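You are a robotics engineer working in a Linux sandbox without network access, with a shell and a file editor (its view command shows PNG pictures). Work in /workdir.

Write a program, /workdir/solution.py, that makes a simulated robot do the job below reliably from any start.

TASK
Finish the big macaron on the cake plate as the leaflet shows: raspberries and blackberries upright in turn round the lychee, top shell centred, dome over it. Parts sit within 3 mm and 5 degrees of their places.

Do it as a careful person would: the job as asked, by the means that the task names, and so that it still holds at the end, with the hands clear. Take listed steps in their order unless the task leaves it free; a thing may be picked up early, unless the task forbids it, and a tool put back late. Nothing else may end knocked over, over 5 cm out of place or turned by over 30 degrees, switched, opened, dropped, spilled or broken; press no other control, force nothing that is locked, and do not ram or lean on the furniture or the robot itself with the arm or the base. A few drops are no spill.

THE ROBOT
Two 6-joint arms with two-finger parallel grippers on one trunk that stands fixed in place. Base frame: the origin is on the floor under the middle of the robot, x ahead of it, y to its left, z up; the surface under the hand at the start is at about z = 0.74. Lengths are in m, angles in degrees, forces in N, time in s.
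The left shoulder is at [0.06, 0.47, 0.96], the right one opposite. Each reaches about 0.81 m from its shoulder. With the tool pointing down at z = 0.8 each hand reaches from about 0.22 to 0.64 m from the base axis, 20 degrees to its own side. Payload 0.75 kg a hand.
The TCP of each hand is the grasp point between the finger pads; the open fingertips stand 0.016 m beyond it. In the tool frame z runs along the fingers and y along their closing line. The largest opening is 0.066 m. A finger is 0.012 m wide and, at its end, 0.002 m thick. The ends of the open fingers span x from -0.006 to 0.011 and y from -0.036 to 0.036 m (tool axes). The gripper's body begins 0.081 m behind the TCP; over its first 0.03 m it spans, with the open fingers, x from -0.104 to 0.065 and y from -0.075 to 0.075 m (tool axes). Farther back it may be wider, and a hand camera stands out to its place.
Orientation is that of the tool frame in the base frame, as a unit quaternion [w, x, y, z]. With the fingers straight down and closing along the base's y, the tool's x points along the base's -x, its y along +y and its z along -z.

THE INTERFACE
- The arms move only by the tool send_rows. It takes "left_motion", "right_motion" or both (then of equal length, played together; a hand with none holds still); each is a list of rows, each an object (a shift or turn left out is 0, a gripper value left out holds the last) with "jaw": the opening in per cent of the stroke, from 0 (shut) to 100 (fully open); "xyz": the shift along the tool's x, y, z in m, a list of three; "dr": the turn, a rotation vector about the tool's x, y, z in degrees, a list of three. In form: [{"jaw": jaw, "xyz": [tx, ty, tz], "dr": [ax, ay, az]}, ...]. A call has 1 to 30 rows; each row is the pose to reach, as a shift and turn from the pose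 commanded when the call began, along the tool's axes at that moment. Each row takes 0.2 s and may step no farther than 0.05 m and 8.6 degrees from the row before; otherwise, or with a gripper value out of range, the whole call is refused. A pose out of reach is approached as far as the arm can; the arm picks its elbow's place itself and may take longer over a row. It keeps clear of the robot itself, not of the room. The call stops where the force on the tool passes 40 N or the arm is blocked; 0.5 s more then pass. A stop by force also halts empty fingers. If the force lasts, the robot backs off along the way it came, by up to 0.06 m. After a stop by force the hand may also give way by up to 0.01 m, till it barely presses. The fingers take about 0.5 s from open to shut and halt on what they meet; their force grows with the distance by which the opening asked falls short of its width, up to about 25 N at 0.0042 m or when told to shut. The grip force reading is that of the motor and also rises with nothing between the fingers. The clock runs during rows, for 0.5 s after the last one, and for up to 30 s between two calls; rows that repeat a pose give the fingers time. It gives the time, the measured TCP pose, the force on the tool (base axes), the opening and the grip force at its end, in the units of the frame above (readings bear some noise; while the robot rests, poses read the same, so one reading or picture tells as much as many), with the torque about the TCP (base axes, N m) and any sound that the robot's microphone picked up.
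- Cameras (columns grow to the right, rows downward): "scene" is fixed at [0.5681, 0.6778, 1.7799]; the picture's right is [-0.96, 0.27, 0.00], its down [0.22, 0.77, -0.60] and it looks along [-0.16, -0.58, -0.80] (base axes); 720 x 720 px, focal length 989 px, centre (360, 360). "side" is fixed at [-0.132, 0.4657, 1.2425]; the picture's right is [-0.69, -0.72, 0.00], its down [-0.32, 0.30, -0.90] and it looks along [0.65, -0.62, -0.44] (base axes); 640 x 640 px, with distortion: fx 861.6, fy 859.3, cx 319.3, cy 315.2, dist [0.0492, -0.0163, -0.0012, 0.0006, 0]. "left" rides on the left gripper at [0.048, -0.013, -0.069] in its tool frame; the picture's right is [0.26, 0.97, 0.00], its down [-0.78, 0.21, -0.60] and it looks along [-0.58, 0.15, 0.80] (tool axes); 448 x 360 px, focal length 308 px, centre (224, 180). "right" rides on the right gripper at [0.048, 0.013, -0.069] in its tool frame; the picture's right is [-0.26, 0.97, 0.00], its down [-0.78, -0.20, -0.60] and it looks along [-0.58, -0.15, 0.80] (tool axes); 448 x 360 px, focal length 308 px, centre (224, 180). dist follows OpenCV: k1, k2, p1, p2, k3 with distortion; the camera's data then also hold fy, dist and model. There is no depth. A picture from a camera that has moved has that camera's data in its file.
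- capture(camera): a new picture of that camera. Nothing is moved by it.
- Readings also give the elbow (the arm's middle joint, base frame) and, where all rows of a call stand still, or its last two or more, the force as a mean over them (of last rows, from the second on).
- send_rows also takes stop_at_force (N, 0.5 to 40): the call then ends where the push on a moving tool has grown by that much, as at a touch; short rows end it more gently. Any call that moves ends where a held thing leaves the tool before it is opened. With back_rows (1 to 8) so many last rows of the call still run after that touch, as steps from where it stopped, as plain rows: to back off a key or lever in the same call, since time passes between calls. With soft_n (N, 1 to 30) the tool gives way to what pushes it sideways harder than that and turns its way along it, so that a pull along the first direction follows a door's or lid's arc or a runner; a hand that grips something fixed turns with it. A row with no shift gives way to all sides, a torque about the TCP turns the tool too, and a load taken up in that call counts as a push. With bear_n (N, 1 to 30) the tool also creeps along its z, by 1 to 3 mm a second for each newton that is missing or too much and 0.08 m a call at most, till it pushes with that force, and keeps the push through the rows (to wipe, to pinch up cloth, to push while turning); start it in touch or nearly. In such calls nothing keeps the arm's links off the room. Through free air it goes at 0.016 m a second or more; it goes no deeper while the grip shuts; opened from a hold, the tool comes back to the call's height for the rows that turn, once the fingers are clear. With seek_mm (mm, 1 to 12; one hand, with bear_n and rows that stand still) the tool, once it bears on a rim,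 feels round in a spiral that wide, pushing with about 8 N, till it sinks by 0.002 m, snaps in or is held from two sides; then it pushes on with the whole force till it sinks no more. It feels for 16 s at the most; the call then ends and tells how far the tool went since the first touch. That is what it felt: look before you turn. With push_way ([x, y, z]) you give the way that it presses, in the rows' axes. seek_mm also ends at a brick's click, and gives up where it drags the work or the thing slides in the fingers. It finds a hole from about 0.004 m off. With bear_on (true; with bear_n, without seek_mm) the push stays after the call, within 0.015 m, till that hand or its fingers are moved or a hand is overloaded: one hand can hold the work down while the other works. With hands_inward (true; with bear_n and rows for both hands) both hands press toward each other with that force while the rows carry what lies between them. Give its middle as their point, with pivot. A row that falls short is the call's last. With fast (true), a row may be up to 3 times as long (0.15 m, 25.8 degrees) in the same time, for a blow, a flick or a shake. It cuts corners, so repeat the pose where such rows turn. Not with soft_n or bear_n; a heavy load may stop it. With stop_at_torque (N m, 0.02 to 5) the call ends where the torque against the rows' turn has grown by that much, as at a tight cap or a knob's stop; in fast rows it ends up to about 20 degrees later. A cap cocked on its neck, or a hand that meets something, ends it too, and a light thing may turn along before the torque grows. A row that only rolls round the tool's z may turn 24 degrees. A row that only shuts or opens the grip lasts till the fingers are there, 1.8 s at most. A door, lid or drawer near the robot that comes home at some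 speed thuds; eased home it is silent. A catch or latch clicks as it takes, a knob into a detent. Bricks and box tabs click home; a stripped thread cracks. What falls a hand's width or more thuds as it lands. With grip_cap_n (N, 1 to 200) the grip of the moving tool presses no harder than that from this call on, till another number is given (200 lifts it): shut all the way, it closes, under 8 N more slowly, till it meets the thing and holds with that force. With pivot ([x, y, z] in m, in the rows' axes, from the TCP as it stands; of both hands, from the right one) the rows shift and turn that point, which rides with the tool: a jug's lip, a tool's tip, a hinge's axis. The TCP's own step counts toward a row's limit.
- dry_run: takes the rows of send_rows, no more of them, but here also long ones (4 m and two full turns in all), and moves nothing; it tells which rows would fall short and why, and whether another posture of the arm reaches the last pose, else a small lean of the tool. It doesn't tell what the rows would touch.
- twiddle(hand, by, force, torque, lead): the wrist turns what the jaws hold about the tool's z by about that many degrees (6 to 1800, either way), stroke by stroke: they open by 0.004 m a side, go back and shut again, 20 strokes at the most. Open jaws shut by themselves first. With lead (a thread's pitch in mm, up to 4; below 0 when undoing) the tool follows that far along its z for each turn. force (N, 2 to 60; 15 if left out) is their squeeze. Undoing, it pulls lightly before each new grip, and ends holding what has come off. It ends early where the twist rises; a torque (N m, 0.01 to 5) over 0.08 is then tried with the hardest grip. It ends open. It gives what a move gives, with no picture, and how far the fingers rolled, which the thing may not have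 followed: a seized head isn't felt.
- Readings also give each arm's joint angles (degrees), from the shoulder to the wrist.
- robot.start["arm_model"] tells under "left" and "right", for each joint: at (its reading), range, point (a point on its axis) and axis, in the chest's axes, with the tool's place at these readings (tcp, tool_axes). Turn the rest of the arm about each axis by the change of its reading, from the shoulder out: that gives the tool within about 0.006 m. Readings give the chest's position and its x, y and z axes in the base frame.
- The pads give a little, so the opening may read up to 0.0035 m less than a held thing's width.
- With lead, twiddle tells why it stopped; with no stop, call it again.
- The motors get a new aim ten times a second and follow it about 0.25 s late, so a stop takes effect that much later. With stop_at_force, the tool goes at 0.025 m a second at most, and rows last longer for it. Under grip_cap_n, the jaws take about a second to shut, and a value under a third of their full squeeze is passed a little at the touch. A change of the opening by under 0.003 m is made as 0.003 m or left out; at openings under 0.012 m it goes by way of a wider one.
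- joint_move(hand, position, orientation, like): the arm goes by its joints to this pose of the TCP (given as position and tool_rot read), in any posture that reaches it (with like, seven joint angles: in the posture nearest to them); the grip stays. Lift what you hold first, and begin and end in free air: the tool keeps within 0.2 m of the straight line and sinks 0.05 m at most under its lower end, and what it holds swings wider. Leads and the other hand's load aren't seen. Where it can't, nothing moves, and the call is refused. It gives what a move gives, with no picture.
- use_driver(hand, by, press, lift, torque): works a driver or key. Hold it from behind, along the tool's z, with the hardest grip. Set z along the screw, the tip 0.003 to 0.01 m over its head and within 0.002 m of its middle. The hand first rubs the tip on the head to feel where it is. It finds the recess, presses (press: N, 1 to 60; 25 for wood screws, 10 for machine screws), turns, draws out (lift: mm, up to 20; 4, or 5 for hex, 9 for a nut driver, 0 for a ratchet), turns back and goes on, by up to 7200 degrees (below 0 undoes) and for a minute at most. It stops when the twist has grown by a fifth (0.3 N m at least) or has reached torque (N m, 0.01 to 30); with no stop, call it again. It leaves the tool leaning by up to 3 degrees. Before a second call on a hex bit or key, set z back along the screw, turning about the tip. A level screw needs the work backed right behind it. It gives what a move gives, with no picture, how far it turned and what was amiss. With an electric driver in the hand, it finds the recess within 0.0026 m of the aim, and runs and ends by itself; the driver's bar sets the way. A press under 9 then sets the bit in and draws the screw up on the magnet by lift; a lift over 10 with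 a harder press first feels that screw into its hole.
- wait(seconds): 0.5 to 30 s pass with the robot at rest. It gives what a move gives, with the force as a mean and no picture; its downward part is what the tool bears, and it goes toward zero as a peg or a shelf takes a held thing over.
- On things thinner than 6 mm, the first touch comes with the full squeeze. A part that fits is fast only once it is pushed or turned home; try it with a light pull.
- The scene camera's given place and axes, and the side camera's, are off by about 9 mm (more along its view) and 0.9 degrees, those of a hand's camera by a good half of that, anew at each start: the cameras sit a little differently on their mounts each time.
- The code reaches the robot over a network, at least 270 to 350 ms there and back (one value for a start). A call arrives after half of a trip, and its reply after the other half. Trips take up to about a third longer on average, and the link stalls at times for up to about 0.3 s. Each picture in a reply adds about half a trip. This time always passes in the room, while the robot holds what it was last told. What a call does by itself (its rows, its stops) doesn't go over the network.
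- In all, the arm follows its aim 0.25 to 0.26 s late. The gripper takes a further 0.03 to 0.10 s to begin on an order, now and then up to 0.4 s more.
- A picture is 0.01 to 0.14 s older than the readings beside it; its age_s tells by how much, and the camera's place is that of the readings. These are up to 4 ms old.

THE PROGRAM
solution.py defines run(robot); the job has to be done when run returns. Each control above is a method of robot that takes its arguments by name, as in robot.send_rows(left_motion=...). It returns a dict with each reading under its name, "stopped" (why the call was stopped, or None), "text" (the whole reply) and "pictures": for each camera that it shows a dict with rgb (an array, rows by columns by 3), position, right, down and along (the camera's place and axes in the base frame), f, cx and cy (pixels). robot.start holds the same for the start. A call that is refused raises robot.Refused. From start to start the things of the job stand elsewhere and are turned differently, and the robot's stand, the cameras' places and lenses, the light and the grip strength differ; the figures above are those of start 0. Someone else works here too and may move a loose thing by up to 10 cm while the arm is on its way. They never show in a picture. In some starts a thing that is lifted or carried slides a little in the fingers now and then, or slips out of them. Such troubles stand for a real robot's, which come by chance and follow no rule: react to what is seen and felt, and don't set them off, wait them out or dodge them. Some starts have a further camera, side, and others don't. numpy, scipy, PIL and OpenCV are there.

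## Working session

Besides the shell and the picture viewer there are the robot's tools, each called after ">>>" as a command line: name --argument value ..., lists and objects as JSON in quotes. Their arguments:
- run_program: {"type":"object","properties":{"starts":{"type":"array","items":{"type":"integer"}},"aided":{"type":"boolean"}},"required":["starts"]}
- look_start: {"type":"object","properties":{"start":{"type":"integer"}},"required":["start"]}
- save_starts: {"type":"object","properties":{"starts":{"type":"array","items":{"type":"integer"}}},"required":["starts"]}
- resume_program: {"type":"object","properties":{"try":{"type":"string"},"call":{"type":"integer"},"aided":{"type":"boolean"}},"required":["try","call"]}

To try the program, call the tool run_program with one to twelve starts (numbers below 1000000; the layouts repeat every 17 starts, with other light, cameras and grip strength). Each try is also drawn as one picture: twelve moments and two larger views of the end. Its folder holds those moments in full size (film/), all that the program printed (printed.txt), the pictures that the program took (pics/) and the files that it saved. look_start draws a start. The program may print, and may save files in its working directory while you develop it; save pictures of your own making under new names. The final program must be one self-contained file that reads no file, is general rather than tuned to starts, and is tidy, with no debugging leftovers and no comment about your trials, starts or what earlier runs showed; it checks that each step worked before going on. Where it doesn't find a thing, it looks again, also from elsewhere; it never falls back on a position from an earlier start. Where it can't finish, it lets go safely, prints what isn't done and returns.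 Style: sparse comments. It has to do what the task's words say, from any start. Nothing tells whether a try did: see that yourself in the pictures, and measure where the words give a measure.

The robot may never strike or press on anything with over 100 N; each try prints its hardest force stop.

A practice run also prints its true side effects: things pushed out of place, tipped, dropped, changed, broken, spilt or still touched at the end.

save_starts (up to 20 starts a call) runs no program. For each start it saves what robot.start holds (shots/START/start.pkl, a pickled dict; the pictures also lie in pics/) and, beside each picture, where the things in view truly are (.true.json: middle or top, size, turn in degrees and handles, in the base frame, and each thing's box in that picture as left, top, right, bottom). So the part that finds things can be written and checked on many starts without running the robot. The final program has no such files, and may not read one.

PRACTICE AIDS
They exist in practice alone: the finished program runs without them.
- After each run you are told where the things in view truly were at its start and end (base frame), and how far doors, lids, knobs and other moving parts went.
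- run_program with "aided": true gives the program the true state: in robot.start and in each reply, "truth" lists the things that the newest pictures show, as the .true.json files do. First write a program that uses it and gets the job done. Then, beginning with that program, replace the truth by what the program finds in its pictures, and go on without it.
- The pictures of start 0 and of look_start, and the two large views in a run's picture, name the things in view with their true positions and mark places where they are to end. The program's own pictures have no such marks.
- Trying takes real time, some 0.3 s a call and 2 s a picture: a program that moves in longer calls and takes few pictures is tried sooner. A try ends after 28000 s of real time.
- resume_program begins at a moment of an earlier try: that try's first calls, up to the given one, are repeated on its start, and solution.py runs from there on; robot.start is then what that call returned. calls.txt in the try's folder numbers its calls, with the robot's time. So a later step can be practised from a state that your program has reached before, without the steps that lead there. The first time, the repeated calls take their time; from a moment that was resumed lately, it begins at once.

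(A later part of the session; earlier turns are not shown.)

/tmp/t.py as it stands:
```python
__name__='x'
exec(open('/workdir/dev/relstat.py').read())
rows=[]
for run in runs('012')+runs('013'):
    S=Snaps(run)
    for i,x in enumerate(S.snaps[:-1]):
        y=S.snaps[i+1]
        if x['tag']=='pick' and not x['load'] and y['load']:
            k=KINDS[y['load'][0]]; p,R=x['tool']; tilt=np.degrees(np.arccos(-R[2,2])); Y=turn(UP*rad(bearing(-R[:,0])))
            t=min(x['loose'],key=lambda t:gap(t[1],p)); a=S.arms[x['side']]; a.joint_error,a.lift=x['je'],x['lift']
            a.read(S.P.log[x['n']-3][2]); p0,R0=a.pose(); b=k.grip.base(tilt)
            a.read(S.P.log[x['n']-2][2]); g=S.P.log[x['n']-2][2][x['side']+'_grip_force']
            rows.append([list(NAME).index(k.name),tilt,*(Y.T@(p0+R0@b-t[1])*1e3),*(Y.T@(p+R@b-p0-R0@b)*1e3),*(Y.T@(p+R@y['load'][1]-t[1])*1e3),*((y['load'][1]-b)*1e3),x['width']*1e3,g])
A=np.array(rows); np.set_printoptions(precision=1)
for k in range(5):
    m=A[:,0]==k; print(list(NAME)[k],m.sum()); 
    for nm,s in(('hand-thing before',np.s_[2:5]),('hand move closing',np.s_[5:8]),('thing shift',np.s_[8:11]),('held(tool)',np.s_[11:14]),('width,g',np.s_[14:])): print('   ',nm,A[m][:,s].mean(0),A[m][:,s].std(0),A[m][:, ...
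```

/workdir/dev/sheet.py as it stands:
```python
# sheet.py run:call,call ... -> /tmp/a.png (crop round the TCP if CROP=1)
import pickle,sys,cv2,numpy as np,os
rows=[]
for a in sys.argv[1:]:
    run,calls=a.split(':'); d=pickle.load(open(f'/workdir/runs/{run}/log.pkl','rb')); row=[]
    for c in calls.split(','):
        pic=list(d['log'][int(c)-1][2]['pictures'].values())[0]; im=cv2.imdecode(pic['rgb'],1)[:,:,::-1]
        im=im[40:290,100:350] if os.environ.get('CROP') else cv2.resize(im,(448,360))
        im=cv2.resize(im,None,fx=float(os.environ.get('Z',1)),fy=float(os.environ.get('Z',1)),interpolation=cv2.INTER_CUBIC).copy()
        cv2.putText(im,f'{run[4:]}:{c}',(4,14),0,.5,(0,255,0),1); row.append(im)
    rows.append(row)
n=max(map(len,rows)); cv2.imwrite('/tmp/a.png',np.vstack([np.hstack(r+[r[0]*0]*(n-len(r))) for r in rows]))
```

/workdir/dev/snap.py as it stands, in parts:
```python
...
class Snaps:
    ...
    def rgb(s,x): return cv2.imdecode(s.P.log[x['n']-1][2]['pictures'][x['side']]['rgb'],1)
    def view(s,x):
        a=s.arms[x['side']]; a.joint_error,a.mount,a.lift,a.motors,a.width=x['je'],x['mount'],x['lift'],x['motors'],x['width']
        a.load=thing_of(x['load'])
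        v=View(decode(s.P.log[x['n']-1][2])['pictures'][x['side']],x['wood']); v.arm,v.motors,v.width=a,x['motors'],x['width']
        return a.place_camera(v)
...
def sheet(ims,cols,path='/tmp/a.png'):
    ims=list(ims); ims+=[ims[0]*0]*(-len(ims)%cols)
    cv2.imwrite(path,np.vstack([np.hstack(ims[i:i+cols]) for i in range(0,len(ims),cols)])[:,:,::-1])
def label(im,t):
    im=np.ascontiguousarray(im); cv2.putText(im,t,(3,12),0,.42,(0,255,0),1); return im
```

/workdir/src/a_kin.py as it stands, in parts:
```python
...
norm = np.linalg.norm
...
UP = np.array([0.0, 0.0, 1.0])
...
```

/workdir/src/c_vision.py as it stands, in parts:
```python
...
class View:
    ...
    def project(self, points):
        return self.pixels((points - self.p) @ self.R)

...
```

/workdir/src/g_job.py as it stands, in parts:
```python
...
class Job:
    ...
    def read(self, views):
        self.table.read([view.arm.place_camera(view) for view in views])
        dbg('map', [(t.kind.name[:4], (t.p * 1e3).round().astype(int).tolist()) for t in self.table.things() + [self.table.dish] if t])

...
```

```bash
cd /workdir && sed -i "s/a.read(S.P.log\[x\['n'\]-3\]\[2\]);/a.read([l[2] for l in S.P.log[:x['n']-2] if l[0]=='send_rows'][-1]);/" /tmp/t.py && python3 /tmp/t.py; python3 dev/sheet.py 012_start12:238,242,245 012_start11:344,347,349 012_start0:356,360,362 2>&1 | tail -1; grep capture runs/012_start0/calls.txt | tail -5
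```

```text
raspberry 73
    hand-thing before [-0.  -0.1  0.4] [0.6 0.5 0.7] [-1.6 -1.2 -1.2] [1.  0.9 1.6]
    hand move closing [ 0.4 -0.1  0.5] [0.7 0.5 0.9] [-1.4 -1.9 -1.1] [2.4 1.1 4.7]
    thing shift [ 0.9 -0.2 -0.6] [0.6 0.6 0.2] [-0.2 -2.1 -1.3] [4.  0.9 0.3]
    held(tool) [-0.3 -0.1  1.6] [0.8 0.3 1. ] [-2.2 -0.6 -1. ] [1.3 0.5 5.1]
    width,g [17.7  3.8] [0.2 0.9] [17.2  2. ] [18.2  5.9]
blackberry 69
    hand-thing before [-0.1  0.   0.4] [0.6 0.4 0.8] [-1.3 -0.8 -1.1] [1.  1.  1.6]
    hand move closing [ 0.3 -0.1  0.6] [0.7 0.4 1.1] [-1.1 -1.3 -3.6] [3.1 1.  6. ]
    thing shift [ 0.8 -0.  -0.5] [0.6 0.6 0.3] [-0.3 -1.3 -1.3] [2.8 1.4 0.7]
    held(tool) [-0.3 -0.   1.6] [0.9 0.3 1.2] [-2.1 -0.7 -2.4] [3.  0.5 5.5]
    width,g [17.8  4.1] [0.3 1. ] [17.3  1.8] [18.4  6.3]
lychee 19
    hand-thing before [ 0.  -0.2  0.3] [0.5 0.4 0.8] [-0.7 -1.2 -1. ] [1.3 0.5 1.9]
    hand move closing [0.4 0.1 0.4] [0.7 0.4 0.7] [-0.5 -0.6 -0.7] [2.7 0.7 2.6]
    thing shift [ 0.8 -0.2 -0.2] [1.  0.4 0.3] [-1.  -1.2 -0.6] [3.  0.4 0.3]
    held(tool) [-0.2 -0.   1.1] [1.  0.3 1.1] [-2.  -0.7 -0.5] [2.6 0.6 4.2]
    width,g [25.  4.] [0.4 0.6] [23.9  2.7] [25.5  5.2]
top shell 11
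    hand-thing before [-0.2  0.3  0.4] [0.5 0.4 0.6] [-1.1 -0.5 -0.3] [0.7 0.9 1.4]
    hand move closing [ 0.7 -0.1  0.2] [0.5 0.5 0.2] [-0.1 -1.  -0.1] [1.5 0.7 0.6]
    thing shift [ 0.9  0.2 -0.8] [0.2 0.7 0.3] [ 0.5 -1.  -1.3] [ 1.3  1.3 -0.2]
    held(tool) [-0.3  0.   1.4] [0.4 0.7 0.6] [-0.9 -1.   0.6] [0.4 1.  2.4]
    width,g [24.4  4.7] [0.2 0.9] [24.1  3. ] [24.7  6.6]
dome 6
    hand-thing before [-0.1 -0.1  0.3] [0.6 0.4 0.7] [-1.2 -0.7 -0.5] [0.7 0.6 1.7]
    hand move closing [-0.1  0.1  0.1] [0.6 0.3 0. ] [-1.4 -0.1  0. ] [0.6 0.7 0.1]
    thing shift [0.1 0.1 0.1] [0.5 0.3 0.1] [-0.7 -0.2 -0. ] [0.6 0.7 0.3]
    held(tool) [-0.3 -0.   0.3] [0.8 0.3 0.8] [-2.  -0.6 -0.7] [0.7 0.4 1.7]
    width,g [23.  20.1] [0.1 2. ] [22.9 18.3] [23.2 24.2]
IndexError: list index out of range
355 727.9 s capture
357 730.9 s capture
359 734.1 s capture
362 741.4 s capture
363 742.0 s capture
```

```bash
cd /workdir && python3 dev/sheet.py 012_start12:238,242,245 012_start11:344,347,349 012_start0:357,359,362 && grep plan runs/012_start12/dbg.txt | tail -1
```

```text
[234 470s] plan 9.234 ('right', 'top shell', array([ 0.655 , -0.0508,  0.7415]), 'tilt', 46, 'yaw', 23, 16, 'seat', 9, array([ 0.4918, -0.02  ,  0.791 ]))
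```

View /tmp/a.png

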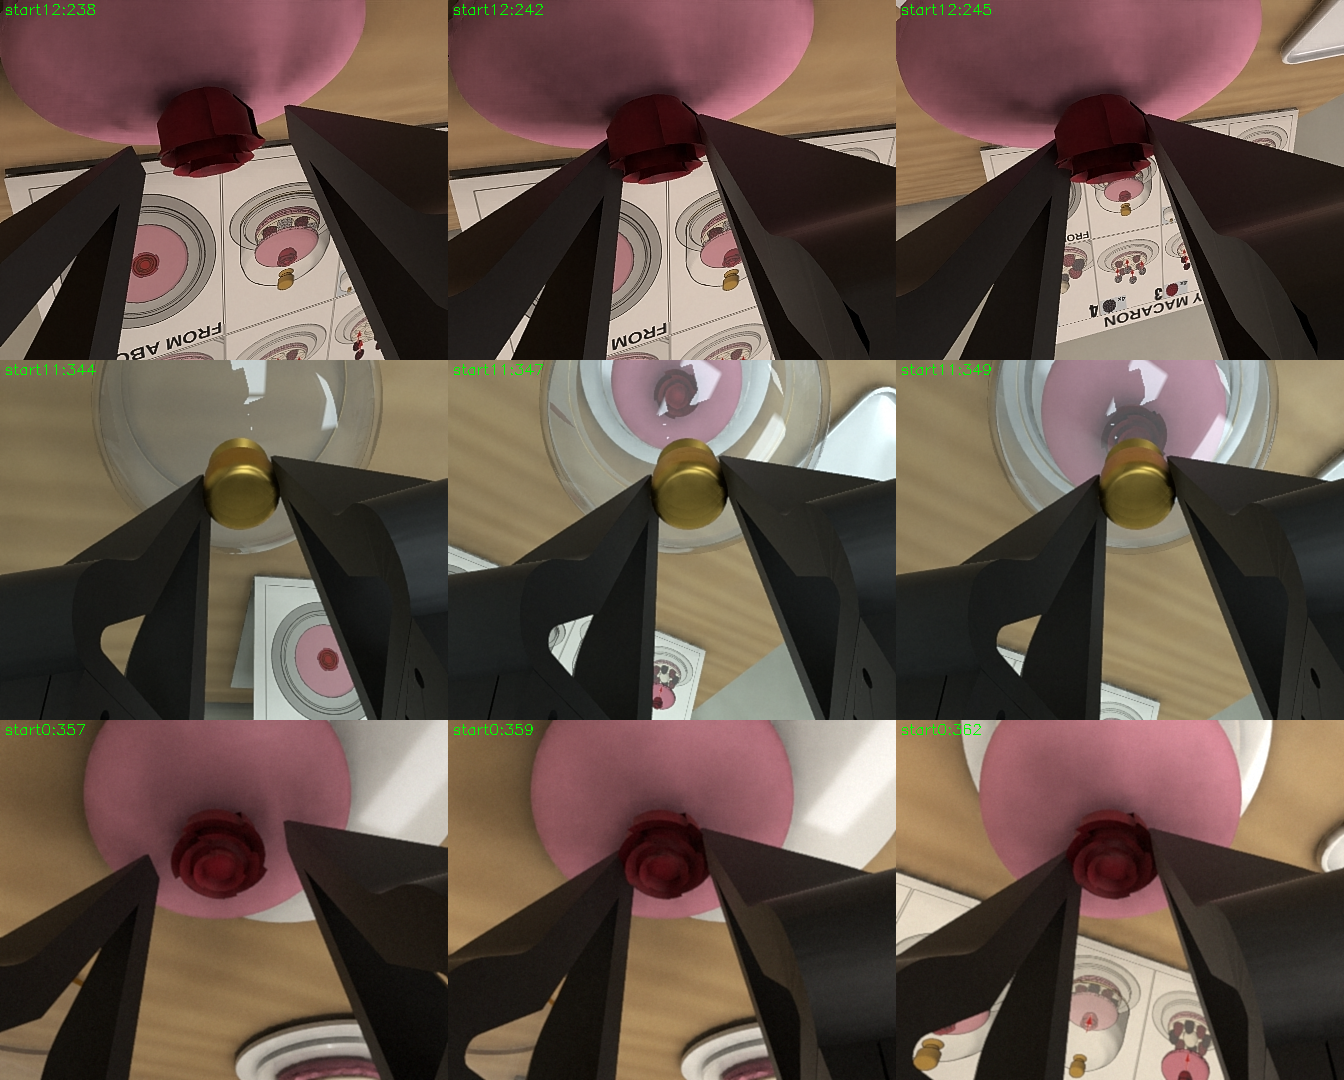

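```bash
cd /workdir && cat > /tmp/t.py <<'EOF'
exec(open('/workdir/dev/snap.py').read())
ims=[]
for run in ('013_start9','013_start14','013_start10'):
    S=Snaps(run)
    for x in [S.snaps[k] for k in(-7,-6,-3,-2)]:
        v=S.view(x); c=np.int32(v.project(x['plate'][1]+UP*.035)); im=cv2.getRectSubPix(S.rgb(x),(220,220),tuple(map(float,c)))
        ims.append(label(cv2.resize(im,(320,320),interpolation=cv2.INTER_CUBIC),f"{run[4:]}:{x['n']} {c} {np.degrees(np.arccos(-(x['plate'][1]+UP*.035-v.p)[2]/norm(x['plate'][1]+UP*.035-v.p))):.0f}"))
sheet(ims,4)
EOF
python3 /tmp/t.py
```

```text
(no output)
```

View /tmp/a.png

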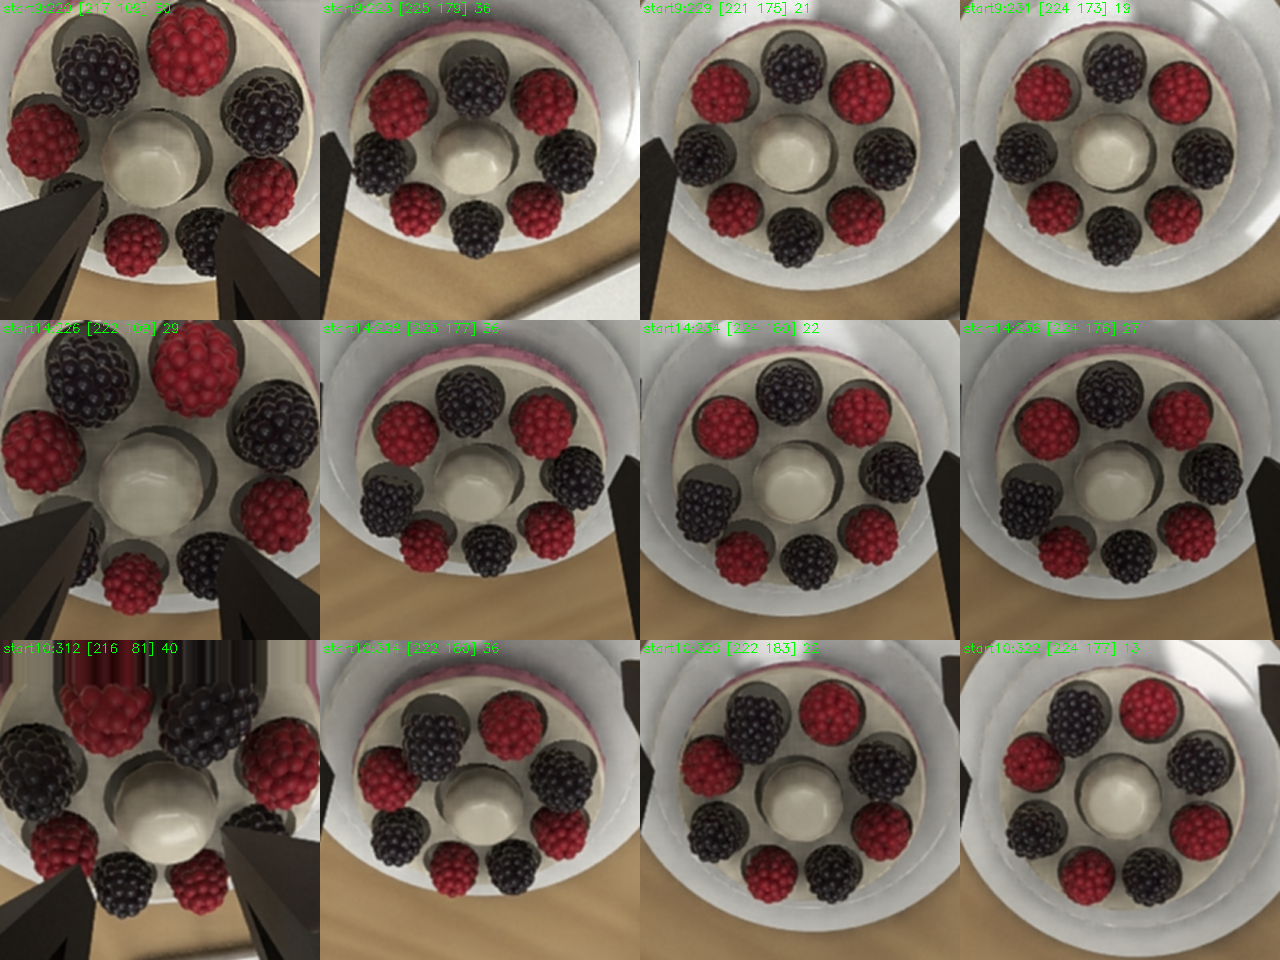

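```bash
cd /workdir && ls && ls src dev runs | head -100 && wc -l src/*.py dev/*.py && cat mk.sh
```

```text
__pycache__
dev
mk.sh
pics
runs
shots
solution.py
src
start0
dev:
berrydata.py
ctl0.py
dbg.py
e1.py
e2.py
ev.py
explib.py
kin.py
near.py
off.py
relstat.py
sheet.py
snap.py
vis0.py
x1.py
x2.py
x3.py
x4.py

runs:
002_start3
003_start0
004_start0
004_start10
004_start4
005_start0
005_start13
005_start15
006_start0
006_start4
007_start1
007_start12
007_start16
007_start3
007_start6
007_start8
008_start1
008_start12
008_start13
008_start16
008_start2
008_start3
008_start6
008_start8
009_start1
009_start10
009_start4
010_start1
011_start1
012_start0
012_start11
012_start12
012_start13
012_start14
012_start2
012_start3
012_start5
012_start6
012_start7
012_start8
012_start9
013_start10
013_start14
013_start4
013_start9

src:
a_kin.py
b_things.py
c_vision.py
c_x_berry.py
d_arm.py
e_table.py
f_plan.py
g_job.py
  125 src/a_kin.py
   94 src/b_things.py
  179 src/c_vision.py
   97 src/c_x_berry.py
  275 src/d_arm.py
  138 src/e_table.py
  153 src/f_plan.py
  261 src/g_job.py
   22 dev/berrydata.py
   59 dev/ctl0.py
   66 dev/dbg.py
   34 dev/e1.py
   34 dev/e2.py
   12 dev/ev.py
   40 dev/explib.py
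   28 dev/kin.py
   11 dev/near.py
   27 dev/off.py
   31 dev/relstat.py
   12 dev/sheet.py
   24 dev/snap.py
   25 dev/vis0.py
   45 dev/x1.py
   12 dev/x2.py
   17 dev/x3.py
   23 dev/x4.py
 1844 total
#!/bin/bash
cd /workdir
if [ $# -eq 0 ]; then cat src/[a-z]_*.py | grep -v '^ *dbg(' > solution.py; else cat src/[a-z]_*.py "$@" > solution.py; fi
python3 -m py_compile solution.py
```

```bash
cd /workdir && cat src/a_kin.py src/b_things.py src/c_vision.py
```

```text
"""Finishes the berry macaron: berries, lychee, top shell and dome, guided by the hand cameras."""
import copy
import functools
import itertools

import cv2
import numpy as np
from scipy.ndimage import map_coordinates
from scipy.optimize import least_squares
from scipy.spatial.transform import Rotation

rad = np.radians
norm = np.linalg.norm
MM = 1e-3
UP = np.array([0.0, 0.0, 1.0])
JOINTS = [0, 1, 3, 4, 5, 6]


def turn(vector):
    return cv2.Rodrigues(np.asarray(vector, float))[0]


def turn_of(matrix):
    return cv2.Rodrigues(np.asarray(matrix, float))[0].ravel()


def tidy(matrix):
    u, _, v = np.linalg.svd(np.asarray(matrix, float))
    return u @ v


def wrap(angle, period=360.0):
    return (angle + period / 2) % period - period / 2


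def ring(n, phase=0.0):
    a = phase + np.arange(n) * 2 * np.pi / n
    return np.stack([np.cos(a), np.sin(a), 0 * a], 1)


def at(xy, z):
    return np.array([xy[0], xy[1], z])


def gap(a, b):
    return float(np.hypot(a[0] - b[0], a[1] - b[1]))


def bearing(vector):
    return float(np.degrees(np.arctan2(vector[1], vector[0])))


def facing(yaw, tilt=0.0):
    """Tool axes with a level closing line; the fingertips lean towards yaw by tilt."""
    return turn([0, 0, rad(yaw)]) @ turn([0, -rad(tilt), 0]) @ np.diag([-1.0, 1.0, -1.0])


class Chain:
    """Kinematics of one arm."""

    def __init__(self, start, side):
        model = start["arm_model"][side]
        origin, axes = np.array(start["chest position"]), np.array(start["chest axes"]).T
        self.home = rad(model["at"])[JOINTS]
        self.limits = rad(model["range"])[JOINTS]
        self.points = np.array(model["point"])[JOINTS] @ axes.T + origin
        self.axes = np.array(model["axis"])[JOINTS] @ axes.T
        self.axes /= norm(self.axes, axis=1)[:, None]
        self.p = axes @ np.array(model["tcp"]) + origin
        self.R = tidy(axes @ np.array(model["tool_axes"]).T)
        self.shoulder = self.points[1]

    def frames(self, q):
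        R, t, points, axes = np.eye(3), np.zeros(3), [], []
        for point, axis, angle in zip(self.points, self.axes, q - self.home):
            points.append(R @ point + t)
            axes.append(R @ axis)
            R = R @ turn(axis * angle)
            t = points[-1] - R @ point
        return R @ self.p + t, R @ self.R, np.array(points), np.array(axes)

    def pose(self, q):
        return self.frames(q)[:2]

    def jacobian(self, q):
        p, R, points, axes = self.frames(q)
        return p, R, np.vstack([np.cross(axes, p - points).T, axes.T])

    def seed(self, p, R):
        """Closed-form joint angles with the elbow up, or None out of reach."""
        elbow, wrist = self.points[2], self.points[4]
        was, now = wrist - self.shoulder, p + R @ self.R.T @ (wrist - self.p) - self.shoulder
        a, b = norm(elbow - self.shoulder), norm(wrist - elbow)
        if not abs(a - b) + 0.02 < norm(now) < a + b - 0.002:
            return None

        def angles(w):
            d = norm(w)
            return np.array([rad(bearing(w)) * np.sign(self.axes[0, 2]),
                             -np.arcsin(w[2] / d) - np.arccos((a * a + d * d - b * b) / (2 * a * d)),
                             -np.arccos((a * a + b * b - d * d) / (2 * a * b))])

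        q = self.home.copy()
        q[:3] += wrap(angles(now) - angles(was), 2 * np.pi)
        axes = self.frames(q)[3]
        along, across = axes[3] * np.sign(self.axes[3] @ (wrist - elbow)), axes[4]
        below = np.cross(across, along)
        q[3] -= np.arctan2(R[:, 2] @ across, R[:, 2] @ below) * np.sign(np.cross(across, below) @ axes[3])
        q[4] = np.arccos(np.clip(R[:, 2] @ along, -1, 1))
        _, reached, _, axes = self.frames(q)
        q[5] = wrap(q[5] + turn_of(R @ reached.T) @ axes[5], 2 * np.pi)
        return q

    def solve(self, p, R, q):
        q = q.copy()
        for _ in range(30):
            pp, RR, J = self.jacobian(q)
            error = np.r_[p - pp, turn_of(R @ RR.T)]
            if np.abs(error).max() < 2e-5:
                return q
            step = np.linalg.solve(J.T @ J + 1e-7 * np.eye(6), J.T @ error)
            q += step / max(1.0, np.abs(step).max() / 0.3)
        return None


TABLE = 0.740
DISH_FLOOR = TABLE + 0.004
WELL_RING = 0.03205
STROKE, PAD_X, TIP_Z = 0.066, 0.0033, 0.0167


def lathe(profile, n=48):
    """Surface points of a round thing from (radius, height) pairs in mm."""
    profile = np.array(profile, float)
    return (ring(n) * profile[:, :1, None] + UP * profile[:, 1:, None]).reshape(-1, 3) * MM


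def ramp(value, low, high):
    return np.clip((value - low) / (high - low), 0, 1)


class Outline:
    """A convex outline, the picture channel that rises across it, and the least rise."""

    def __init__(self, points, channel, rise, count):
        self.points, self.channel, self.rise, self.count = points, channel, rise, count


class Grip:
    """How a part is held, in mm: its width, the fingertips' height on it, how deep it sits between the pads,
    how much wider the jaws go to let go, and how high above its place it arrives. The force is in N."""

    def __init__(self, width, low, depth, release, hover, force):
        self.width, self.low, self.depth, self.release, self.hover = np.array([width, low, depth, release, hover]) * MM
        self.force = force

    def base(self, tilt):
        """Where the base of the upright part lies in the tool frame."""
        height = self.low + 0.005 * abs(np.sin(rad(tilt))) + self.depth * np.cos(rad(tilt))
        return np.array([PAD_X, 0, TIP_Z - self.depth]) - facing(0, tilt)[2] * height


class Kind:
    """A sort of part. solids are (radius, top, rounding) in mm, the gripped one first;
    blob and middle are the radius and height of the patch that has its colour."""

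    def __init__(self, name, solids, blob, middle, colour, outlines, grip=None, yaws=(0,)):
        self.name, self.colour, self.outlines, self.grip, self.yaws = name, colour, outlines, grip, yaws
        self.solids, self.blob, self.middle = np.array(solids) * MM, blob * MM, middle * MM
        self.radius, self.height = self.solids[:, :2].max(0)
        radius, top, rounding = solids[-1]
        self.hull = lathe([(radius, 0), (radius, top - rounding), (radius - rounding, top), (radius / 2, 0)], 24)


class Thing:
    """A part on the map: p is the middle of its base."""

    def __init__(self, kind, p, R=np.eye(3)):
        self.kind, self.p, self.R = kind, p, R

    def points(self):
        return self.kind.outlines[0].points @ self.R.T + self.p

    def centre(self):
        return self.p + self.R[:, 2] * self.kind.middle


BERRY_SHAPE = lathe([(6.7, 0.4), (7.9, 2), (8.6, 3.6), (9.0, 5), (9.3, 8), (9.14, 10.8), (8.65, 13.3),
                     (7.85, 15.5), (6.75, 17.4), (5.4, 18.9), (3.8, 20.1), (1.5, 20.9)], 32)
LYCHEE_SHAPE = lathe([(10.3, 0.4), (11.8, 2.3), (12.7, 4.2), (13.3, 6), (13.7, 9.5), (13.4, 11.6),
                      (12.5, 13.8), (11.0, 16), (9.1, 18), (7.5, 19)], 32)
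SHELL_SHAPE = lathe([(45.5, 0.5), (45.9, 4), (45, 8), (39, 11.5), (30, 14)], 72)
ROSE_SHAPE = lathe([(11.9, 17), (13.15, 22), (13.8, 28), (9.2, 33)])
KNOB_SHAPE = lathe([(10.45, 92.2), (11.45, 103), (11.45, 114), (10.2, 116)])
DISH_SHAPE = np.vstack([lathe([(14, 11), (13, 2)], 32) + corner for corner in ring(4, np.pi / 4) * 0.1004])
WELLS = ring(8) * WELL_RING

RASPBERRY = Kind("raspberry", [(9.4, 21, 9)], 9.5, 10, lambda v: ramp(v.rg, 0.4, 0.7),
                 [Outline(BERRY_SHAPE, "green", 0.13, 48)], Grip(18.2, 7, 3, 7, 28, 4))
BLACKBERRY = Kind("blackberry", [(9.4, 21, 9)], 9.5, 10,
                  lambda v: ramp(v.green, 0.75, 0.5) * ramp(v.rg, 0.3, 0.12) * ramp(v.gb, -0.08, -0.2),
                  [Outline(BERRY_SHAPE, "green", 0.13, 48)], Grip(18.2, 7, 3, 7, 28, 4))
LYCHEE = Kind("lychee", [(13.7, 19, 8)], 13.7, 10,
              lambda v: ramp(v.gb, -0.31, -0.22) * ramp(v.rg, -0.05, -0.11) * ramp(v.green, 0.6, 0.9),
              [Outline(LYCHEE_SHAPE, "cool", 0.022, 48)], Grip(26.5, 8, 3, 5, 28, 4))
SHELL = Kind("top shell", [(14, 33, 4), (46, 16, 8)], 46, 8, lambda v: ramp(v.rg - v.gb, 0.33, 0.5),
             [Outline(SHELL_SHAPE, "unpink", 0.06, 72), Outline(ROSE_SHAPE, "unred", 0.1, 40)], Grip(26, 19, 6, 12, 20, 5))
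DOME = Kind("dome", [(12, 116, 2), (66, 93, 40)], 12, 107, lambda v: ramp(v.gb, 0.12, 0.35),
            [Outline(KNOB_SHAPE, "cool", 0.08, 48)], Grip(22.5, 100, 7, 14, 88, 22))
PLATE = Kind("cake plate", [(45.5, 35, 0), (60, 17, 0), (78, 10, 0)], 78, 12,
             lambda v: ramp(v.gb, -0.07, -0.16) * ramp(v.green, 0.4, 0.6),
             [Outline(lathe([(78.05, 10.2), (77.9, 5.1)], 120), "warm", 0.06, 96)])
DISH = Kind("fruit dish", [(85, 4, 0)], 90, 5, PLATE.colour, [Outline(DISH_SHAPE, "warm", 0.06, 96)],
            yaws=range(0, 90, 15))
CREAM_EDGE = Outline(lathe([(44.4, 35), (44.4, 30.8)], 96), "cool", 0.025, 64)
WELL_EDGES = ([Outline(lathe([(11.1, 35)], 32) + well, "light", 0.04, 20) for well in WELLS]
              + [Outline(lathe([(15.7, 35)], 32), "light", 0.04, 28)])


def wood_colour(rgb):
    """Share and colour of the table top in a picture; it serves as the white balance."""
    pixels = cv2.blur(rgb.astype(np.float32), (5, 5))[::3, ::3].reshape(-1, 3) + 5
    rg, gb = np.log(pixels[:, 0] / pixels[:, 1]), np.log(pixels[:, 1] / pixels[:, 2])
    wood = (rg > 0.05) & (rg < 0.36) & (gb > 0.18) & (gb < 0.6) & (rg + gb > 0.36) & (pixels[:, 0] > 70)
    return wood.mean(), np.median(pixels[wood] if wood.any() else pixels, axis=0)


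class Match:
    """A fitted pose; seen is the share of the outline in view, support the share of that on edges."""

    def __init__(self, p, R, seen=0.0, support=0.0, misfit=np.inf):
        self.p, self.R, self.seen, self.support, self.misfit = p, R, seen, support, misfit

    def merit(self):
        return self.seen * self.support ** 2


class View:
    """One picture, with colours relative to the table top, and the pose of its camera."""

    def __init__(self, picture, wood):
        rgb = cv2.GaussianBlur((picture["rgb"].astype(np.float32) + 5) / np.float32(wood), (0, 0), 0.6)
        self.red, self.green, blue = cv2.split(rgb)
        self.rg, self.gb = np.log(self.red / self.green), np.log(self.green / blue)
        self.channels = {"green": self.green, "light": np.log(self.green), "cool": -self.gb,
                         "warm": self.rg + self.gb, "unpink": self.gb - self.rg, "unred": -self.rg,
                         "finger": np.minimum(self.red, 0.75)}
        self.f = picture["f"]
        self.centre = np.array([picture["cx"], picture["cy"]]) - 0.5
        self.p = np.array(picture["position"], float)
        self.R = tidy(np.array([picture["right"], picture["down"], picture["along"]]).T)
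        self.hidden = np.zeros(self.red.shape, np.uint8)
        self.arm = None

    def pixels(self, local):
        return local[..., :2] / np.maximum(local[..., 2:], 1e-3) * self.f + self.centre

    def project(self, points):
        return self.pixels((points - self.p) @ self.R)

    def scale(self, point):
        return self.f / max((point - self.p) @ self.R[:, 2], 1e-3)

    def slide(self, point, z):
        """Where the line of sight through a point meets the height z."""
        return self.p + (point - self.p) * (z - self.p[2]) / (point[2] - self.p[2])

    def settle(self, kind, p, z):
        """The base of a thing, its distance weighed between its size in the picture and the floor z."""
        ray = p + UP * kind.middle - self.p
        size, floor = (0.008 + 0.05 * MM / kind.blob) ** -2, (ray[2] / MM) ** 2
        return p + ray * floor / (size + floor) * (z - p[2]) / ray[2]

    def middle(self):
        return self.slide(self.p + self.R[:, 2], TABLE)

    def sample(self, image, uv, outside=0.0):
        return map_coordinates(image, [uv[..., 1], uv[..., 0]], order=1, cval=outside, output=np.float32)

    def shows(self, points):
        return self.sample(self.hidden, self.project(points), 1) < 0.01

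    def hide(self, points, margin=2):
        hull = cv2.convexHull(np.int32(np.clip(self.project(points), -3000, 3000).round()))
        cv2.fillConvexPoly(self.hidden, hull, 1)
        cv2.polylines(self.hidden, [hull], True, 1, 2 * margin)

    def without(self, things):
        """A copy in which these things are hidden too."""
        view = copy.copy(self)
        view.hidden = self.hidden.copy()
        for thing in things:
            if self.scale(thing.p) < self.f / 0.03:
                view.hide(thing.points())
        return view

    def from_above(self, image, centre, half, z, step):
        """The picture laid on a level plane: rows run along y, columns along x."""
        line = np.arange(-half, half + step / 2, step)
        grid = np.stack(np.broadcast_arrays(centre[0] + line, centre[1] + line[:, None], z), -1)
        uv = self.project(grid).astype(np.float32)
        valid = cv2.remap(np.float32(self.hidden == 0), uv, None, cv2.INTER_LINEAR)
        return cv2.remap(np.float32(image), uv, None, cv2.INTER_LINEAR) * valid, valid, grid

    def contour(self, points, count):
        """Evenly spaced points on the silhouette, with their outward normals in the picture."""
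        uv = self.project(points)
        hull = cv2.convexHull(np.float32(uv), returnPoints=False).ravel()
        hull = np.r_[hull, hull[0]]
        sides = np.diff(uv[hull], axis=0)
        lengths = np.maximum(norm(sides, axis=1), 1e-9)
        ends = np.cumsum(lengths)
        along = (np.arange(count) + 0.5) * ends[-1] / count
        k = np.searchsorted(ends, along)
        left = ((ends[k] - along) / lengths[k])[:, None]
        return points[hull[k]] * left + points[hull[k + 1]] * (1 - left), sides[k, ::-1] * [1, -1] / lengths[k, None]

    def edges(self, channel, uv, normals, span, rise):
        """The steepest rise within span pixels along each normal, and whether there is one."""
        steps = np.arange(-span - 1, span + 1.01, 0.25)
        lines = uv[:, None] + steps[:, None] * normals[:, None]
        values = self.sample(self.channels[channel], lines, np.nan)
        values[self.sample(self.hidden, lines, 1) > 0.5] = np.nan
        slope = values[:, 8:] - values[:, :-8]
        best = np.nan_to_num(slope, nan=-9).argmax(1)
        k, rows = np.clip(best, 1, slope.shape[1] - 2), np.arange(len(uv))
        before, peak, after = slope[rows, k - 1], slope[rows, k], slope[rows, k + 1]
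        found = (k == best) & (peak > rise) & np.isfinite(before + after)
        shift = np.where(found, 0.125 * (before - after) / np.minimum(before - 2 * peak + after, -1e-9), 0)
        return uv + (steps[4:-4][k] + shift)[:, None] * normals, found, np.isfinite(slope[:, slope.shape[1] // 2])

    def pulls(self, outline, p, R, span):
        """Per outline point: the pixels to its edge, how a shift and turn change that, found, in view."""
        points, normals = self.contour(outline.points @ R.T + p, outline.count)
        uv, local = self.project(points), (points - self.p) @ self.R
        edges, found, visible = self.edges(outline.channel, uv, normals, np.ceil(span), outline.rise)
        pull = np.c_[normals, -(normals * local[:, :2]).sum(1) / local[:, 2]] * self.f / local[:, 2:] @ self.R.T
        return ((edges - uv) * normals).sum(1), np.c_[pull, np.cross(points - p, pull)], found, visible

    def coloured(self, kind, p):
        """How much of the middle of a thing standing at p has its colour."""
        spots = np.vstack([ring(12) * kind.blob * share for share in (0.25, 0.55)]) + p + UP * kind.middle
        spots = spots[self.shows(spots)]
        return float(self.sample(kind.colour(self), self.project(spots)).mean()) if len(spots) > 3 else 0.0

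    def blobs(self, kind, centre, half, z, most=8):
        """Places where a patch of the thing's colour and size stands out, the clearest first."""
        step = kind.blob / 8
        colour, valid, grid = self.from_above(kind.colour(self), centre, half + 2 * kind.blob, z + kind.middle, step)
        inner, outer = (cv2.GaussianBlur(colour, (0, 0), s) / (cv2.GaussianBlur(valid, (0, 0), s) + 0.1)
                        for s in (4.5, 10))
        score = inner - outer
        peaks = (score == cv2.dilate(score, np.ones((11, 11)))) & (score > 0.07)
        peaks &= norm(grid[..., :2] - centre[:2], axis=-1) < half
        return [at(point, z) for point in grid[peaks][np.argsort(-score[peaks])][:most]]

    def find(self, kind, centre, half, z, rise=0.003, most=8):
        """The things of one kind that stand within half of centre, at about the height z."""
        found = []
        for p in self.blobs(kind, centre, half, z, most):
            match = max((fit([self], kind.outlines[:1], p, turn(UP * rad(yaw)), 0.3 * kind.blob + MM, rise,
                             lean=1.5 * (kind.blob > 0.04), spin=20 * (len(kind.yaws) > 1))
                         for yaw in kind.yaws), key=Match.merit)
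            if (match.seen > 0.4 and match.support > 0.55 and self.coloured(kind, match.p) > 0.4
                    and abs(match.p[2] - z) < 4 * rise + MM and all(gap(match.p, m.p) > kind.blob for m in found)):
                found.append(match)
        return found


def fit(views, outlines, p, R=np.eye(3), reach=0.004, rise=0.0, lean=0.0, spin=0.0):
    """Fits outlines to the edges in the views, starting within reach of p.

    rise (m), lean and spin (degrees) tell how far the height, tilt and yaw may be off.
    """
    loose = np.maximum([0.02, 0.02, rise, rad(lean), rad(lean), rad(spin)], 1e-6)
    moved = np.zeros(6)
    span = max(reach * views[0].scale(p), 2.5)
    for left in range(9, -1, -1):
        if any(view.scale(p) > view.f / 0.03 for view in views):
            return Match(p, R)
        parts = [view.pulls(outline, p, R, span) for view in views for outline in outlines]
        miss, J, found, visible = (np.concatenate(column) for column in zip(*parts))
        if left == 0 or found.sum() < 6:
            break
        step, width = np.zeros(6), max(0.7, span / 4)
        for soft in (3, 1.5, 1, 1):
            weighted = J.T * (found / (1 + ((miss - J @ step) / (soft * width)) ** 2) / width ** 2)
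            step = np.linalg.solve(weighted @ J + np.diag(loose ** -2), weighted @ miss - moved / loose ** 2)
        p, R, moved = p + step[:3], turn(step[3:]) @ R, moved + step
        if span <= 2.5 and norm(step[:3]) < 0.1 * MM and norm(step[3:]) < rad(0.2):
            break
        span = max(2.5, span * 0.55)
    off = np.where(found, np.abs(miss), np.inf)[visible] / max(1.0, 0.7 * MM * views[0].scale(p))
    if not len(off):
        return Match(p, R)
    return Match(p, R, visible.mean(), np.mean(off < 1), np.mean(np.minimum(off, 1.3) ** 2))
```

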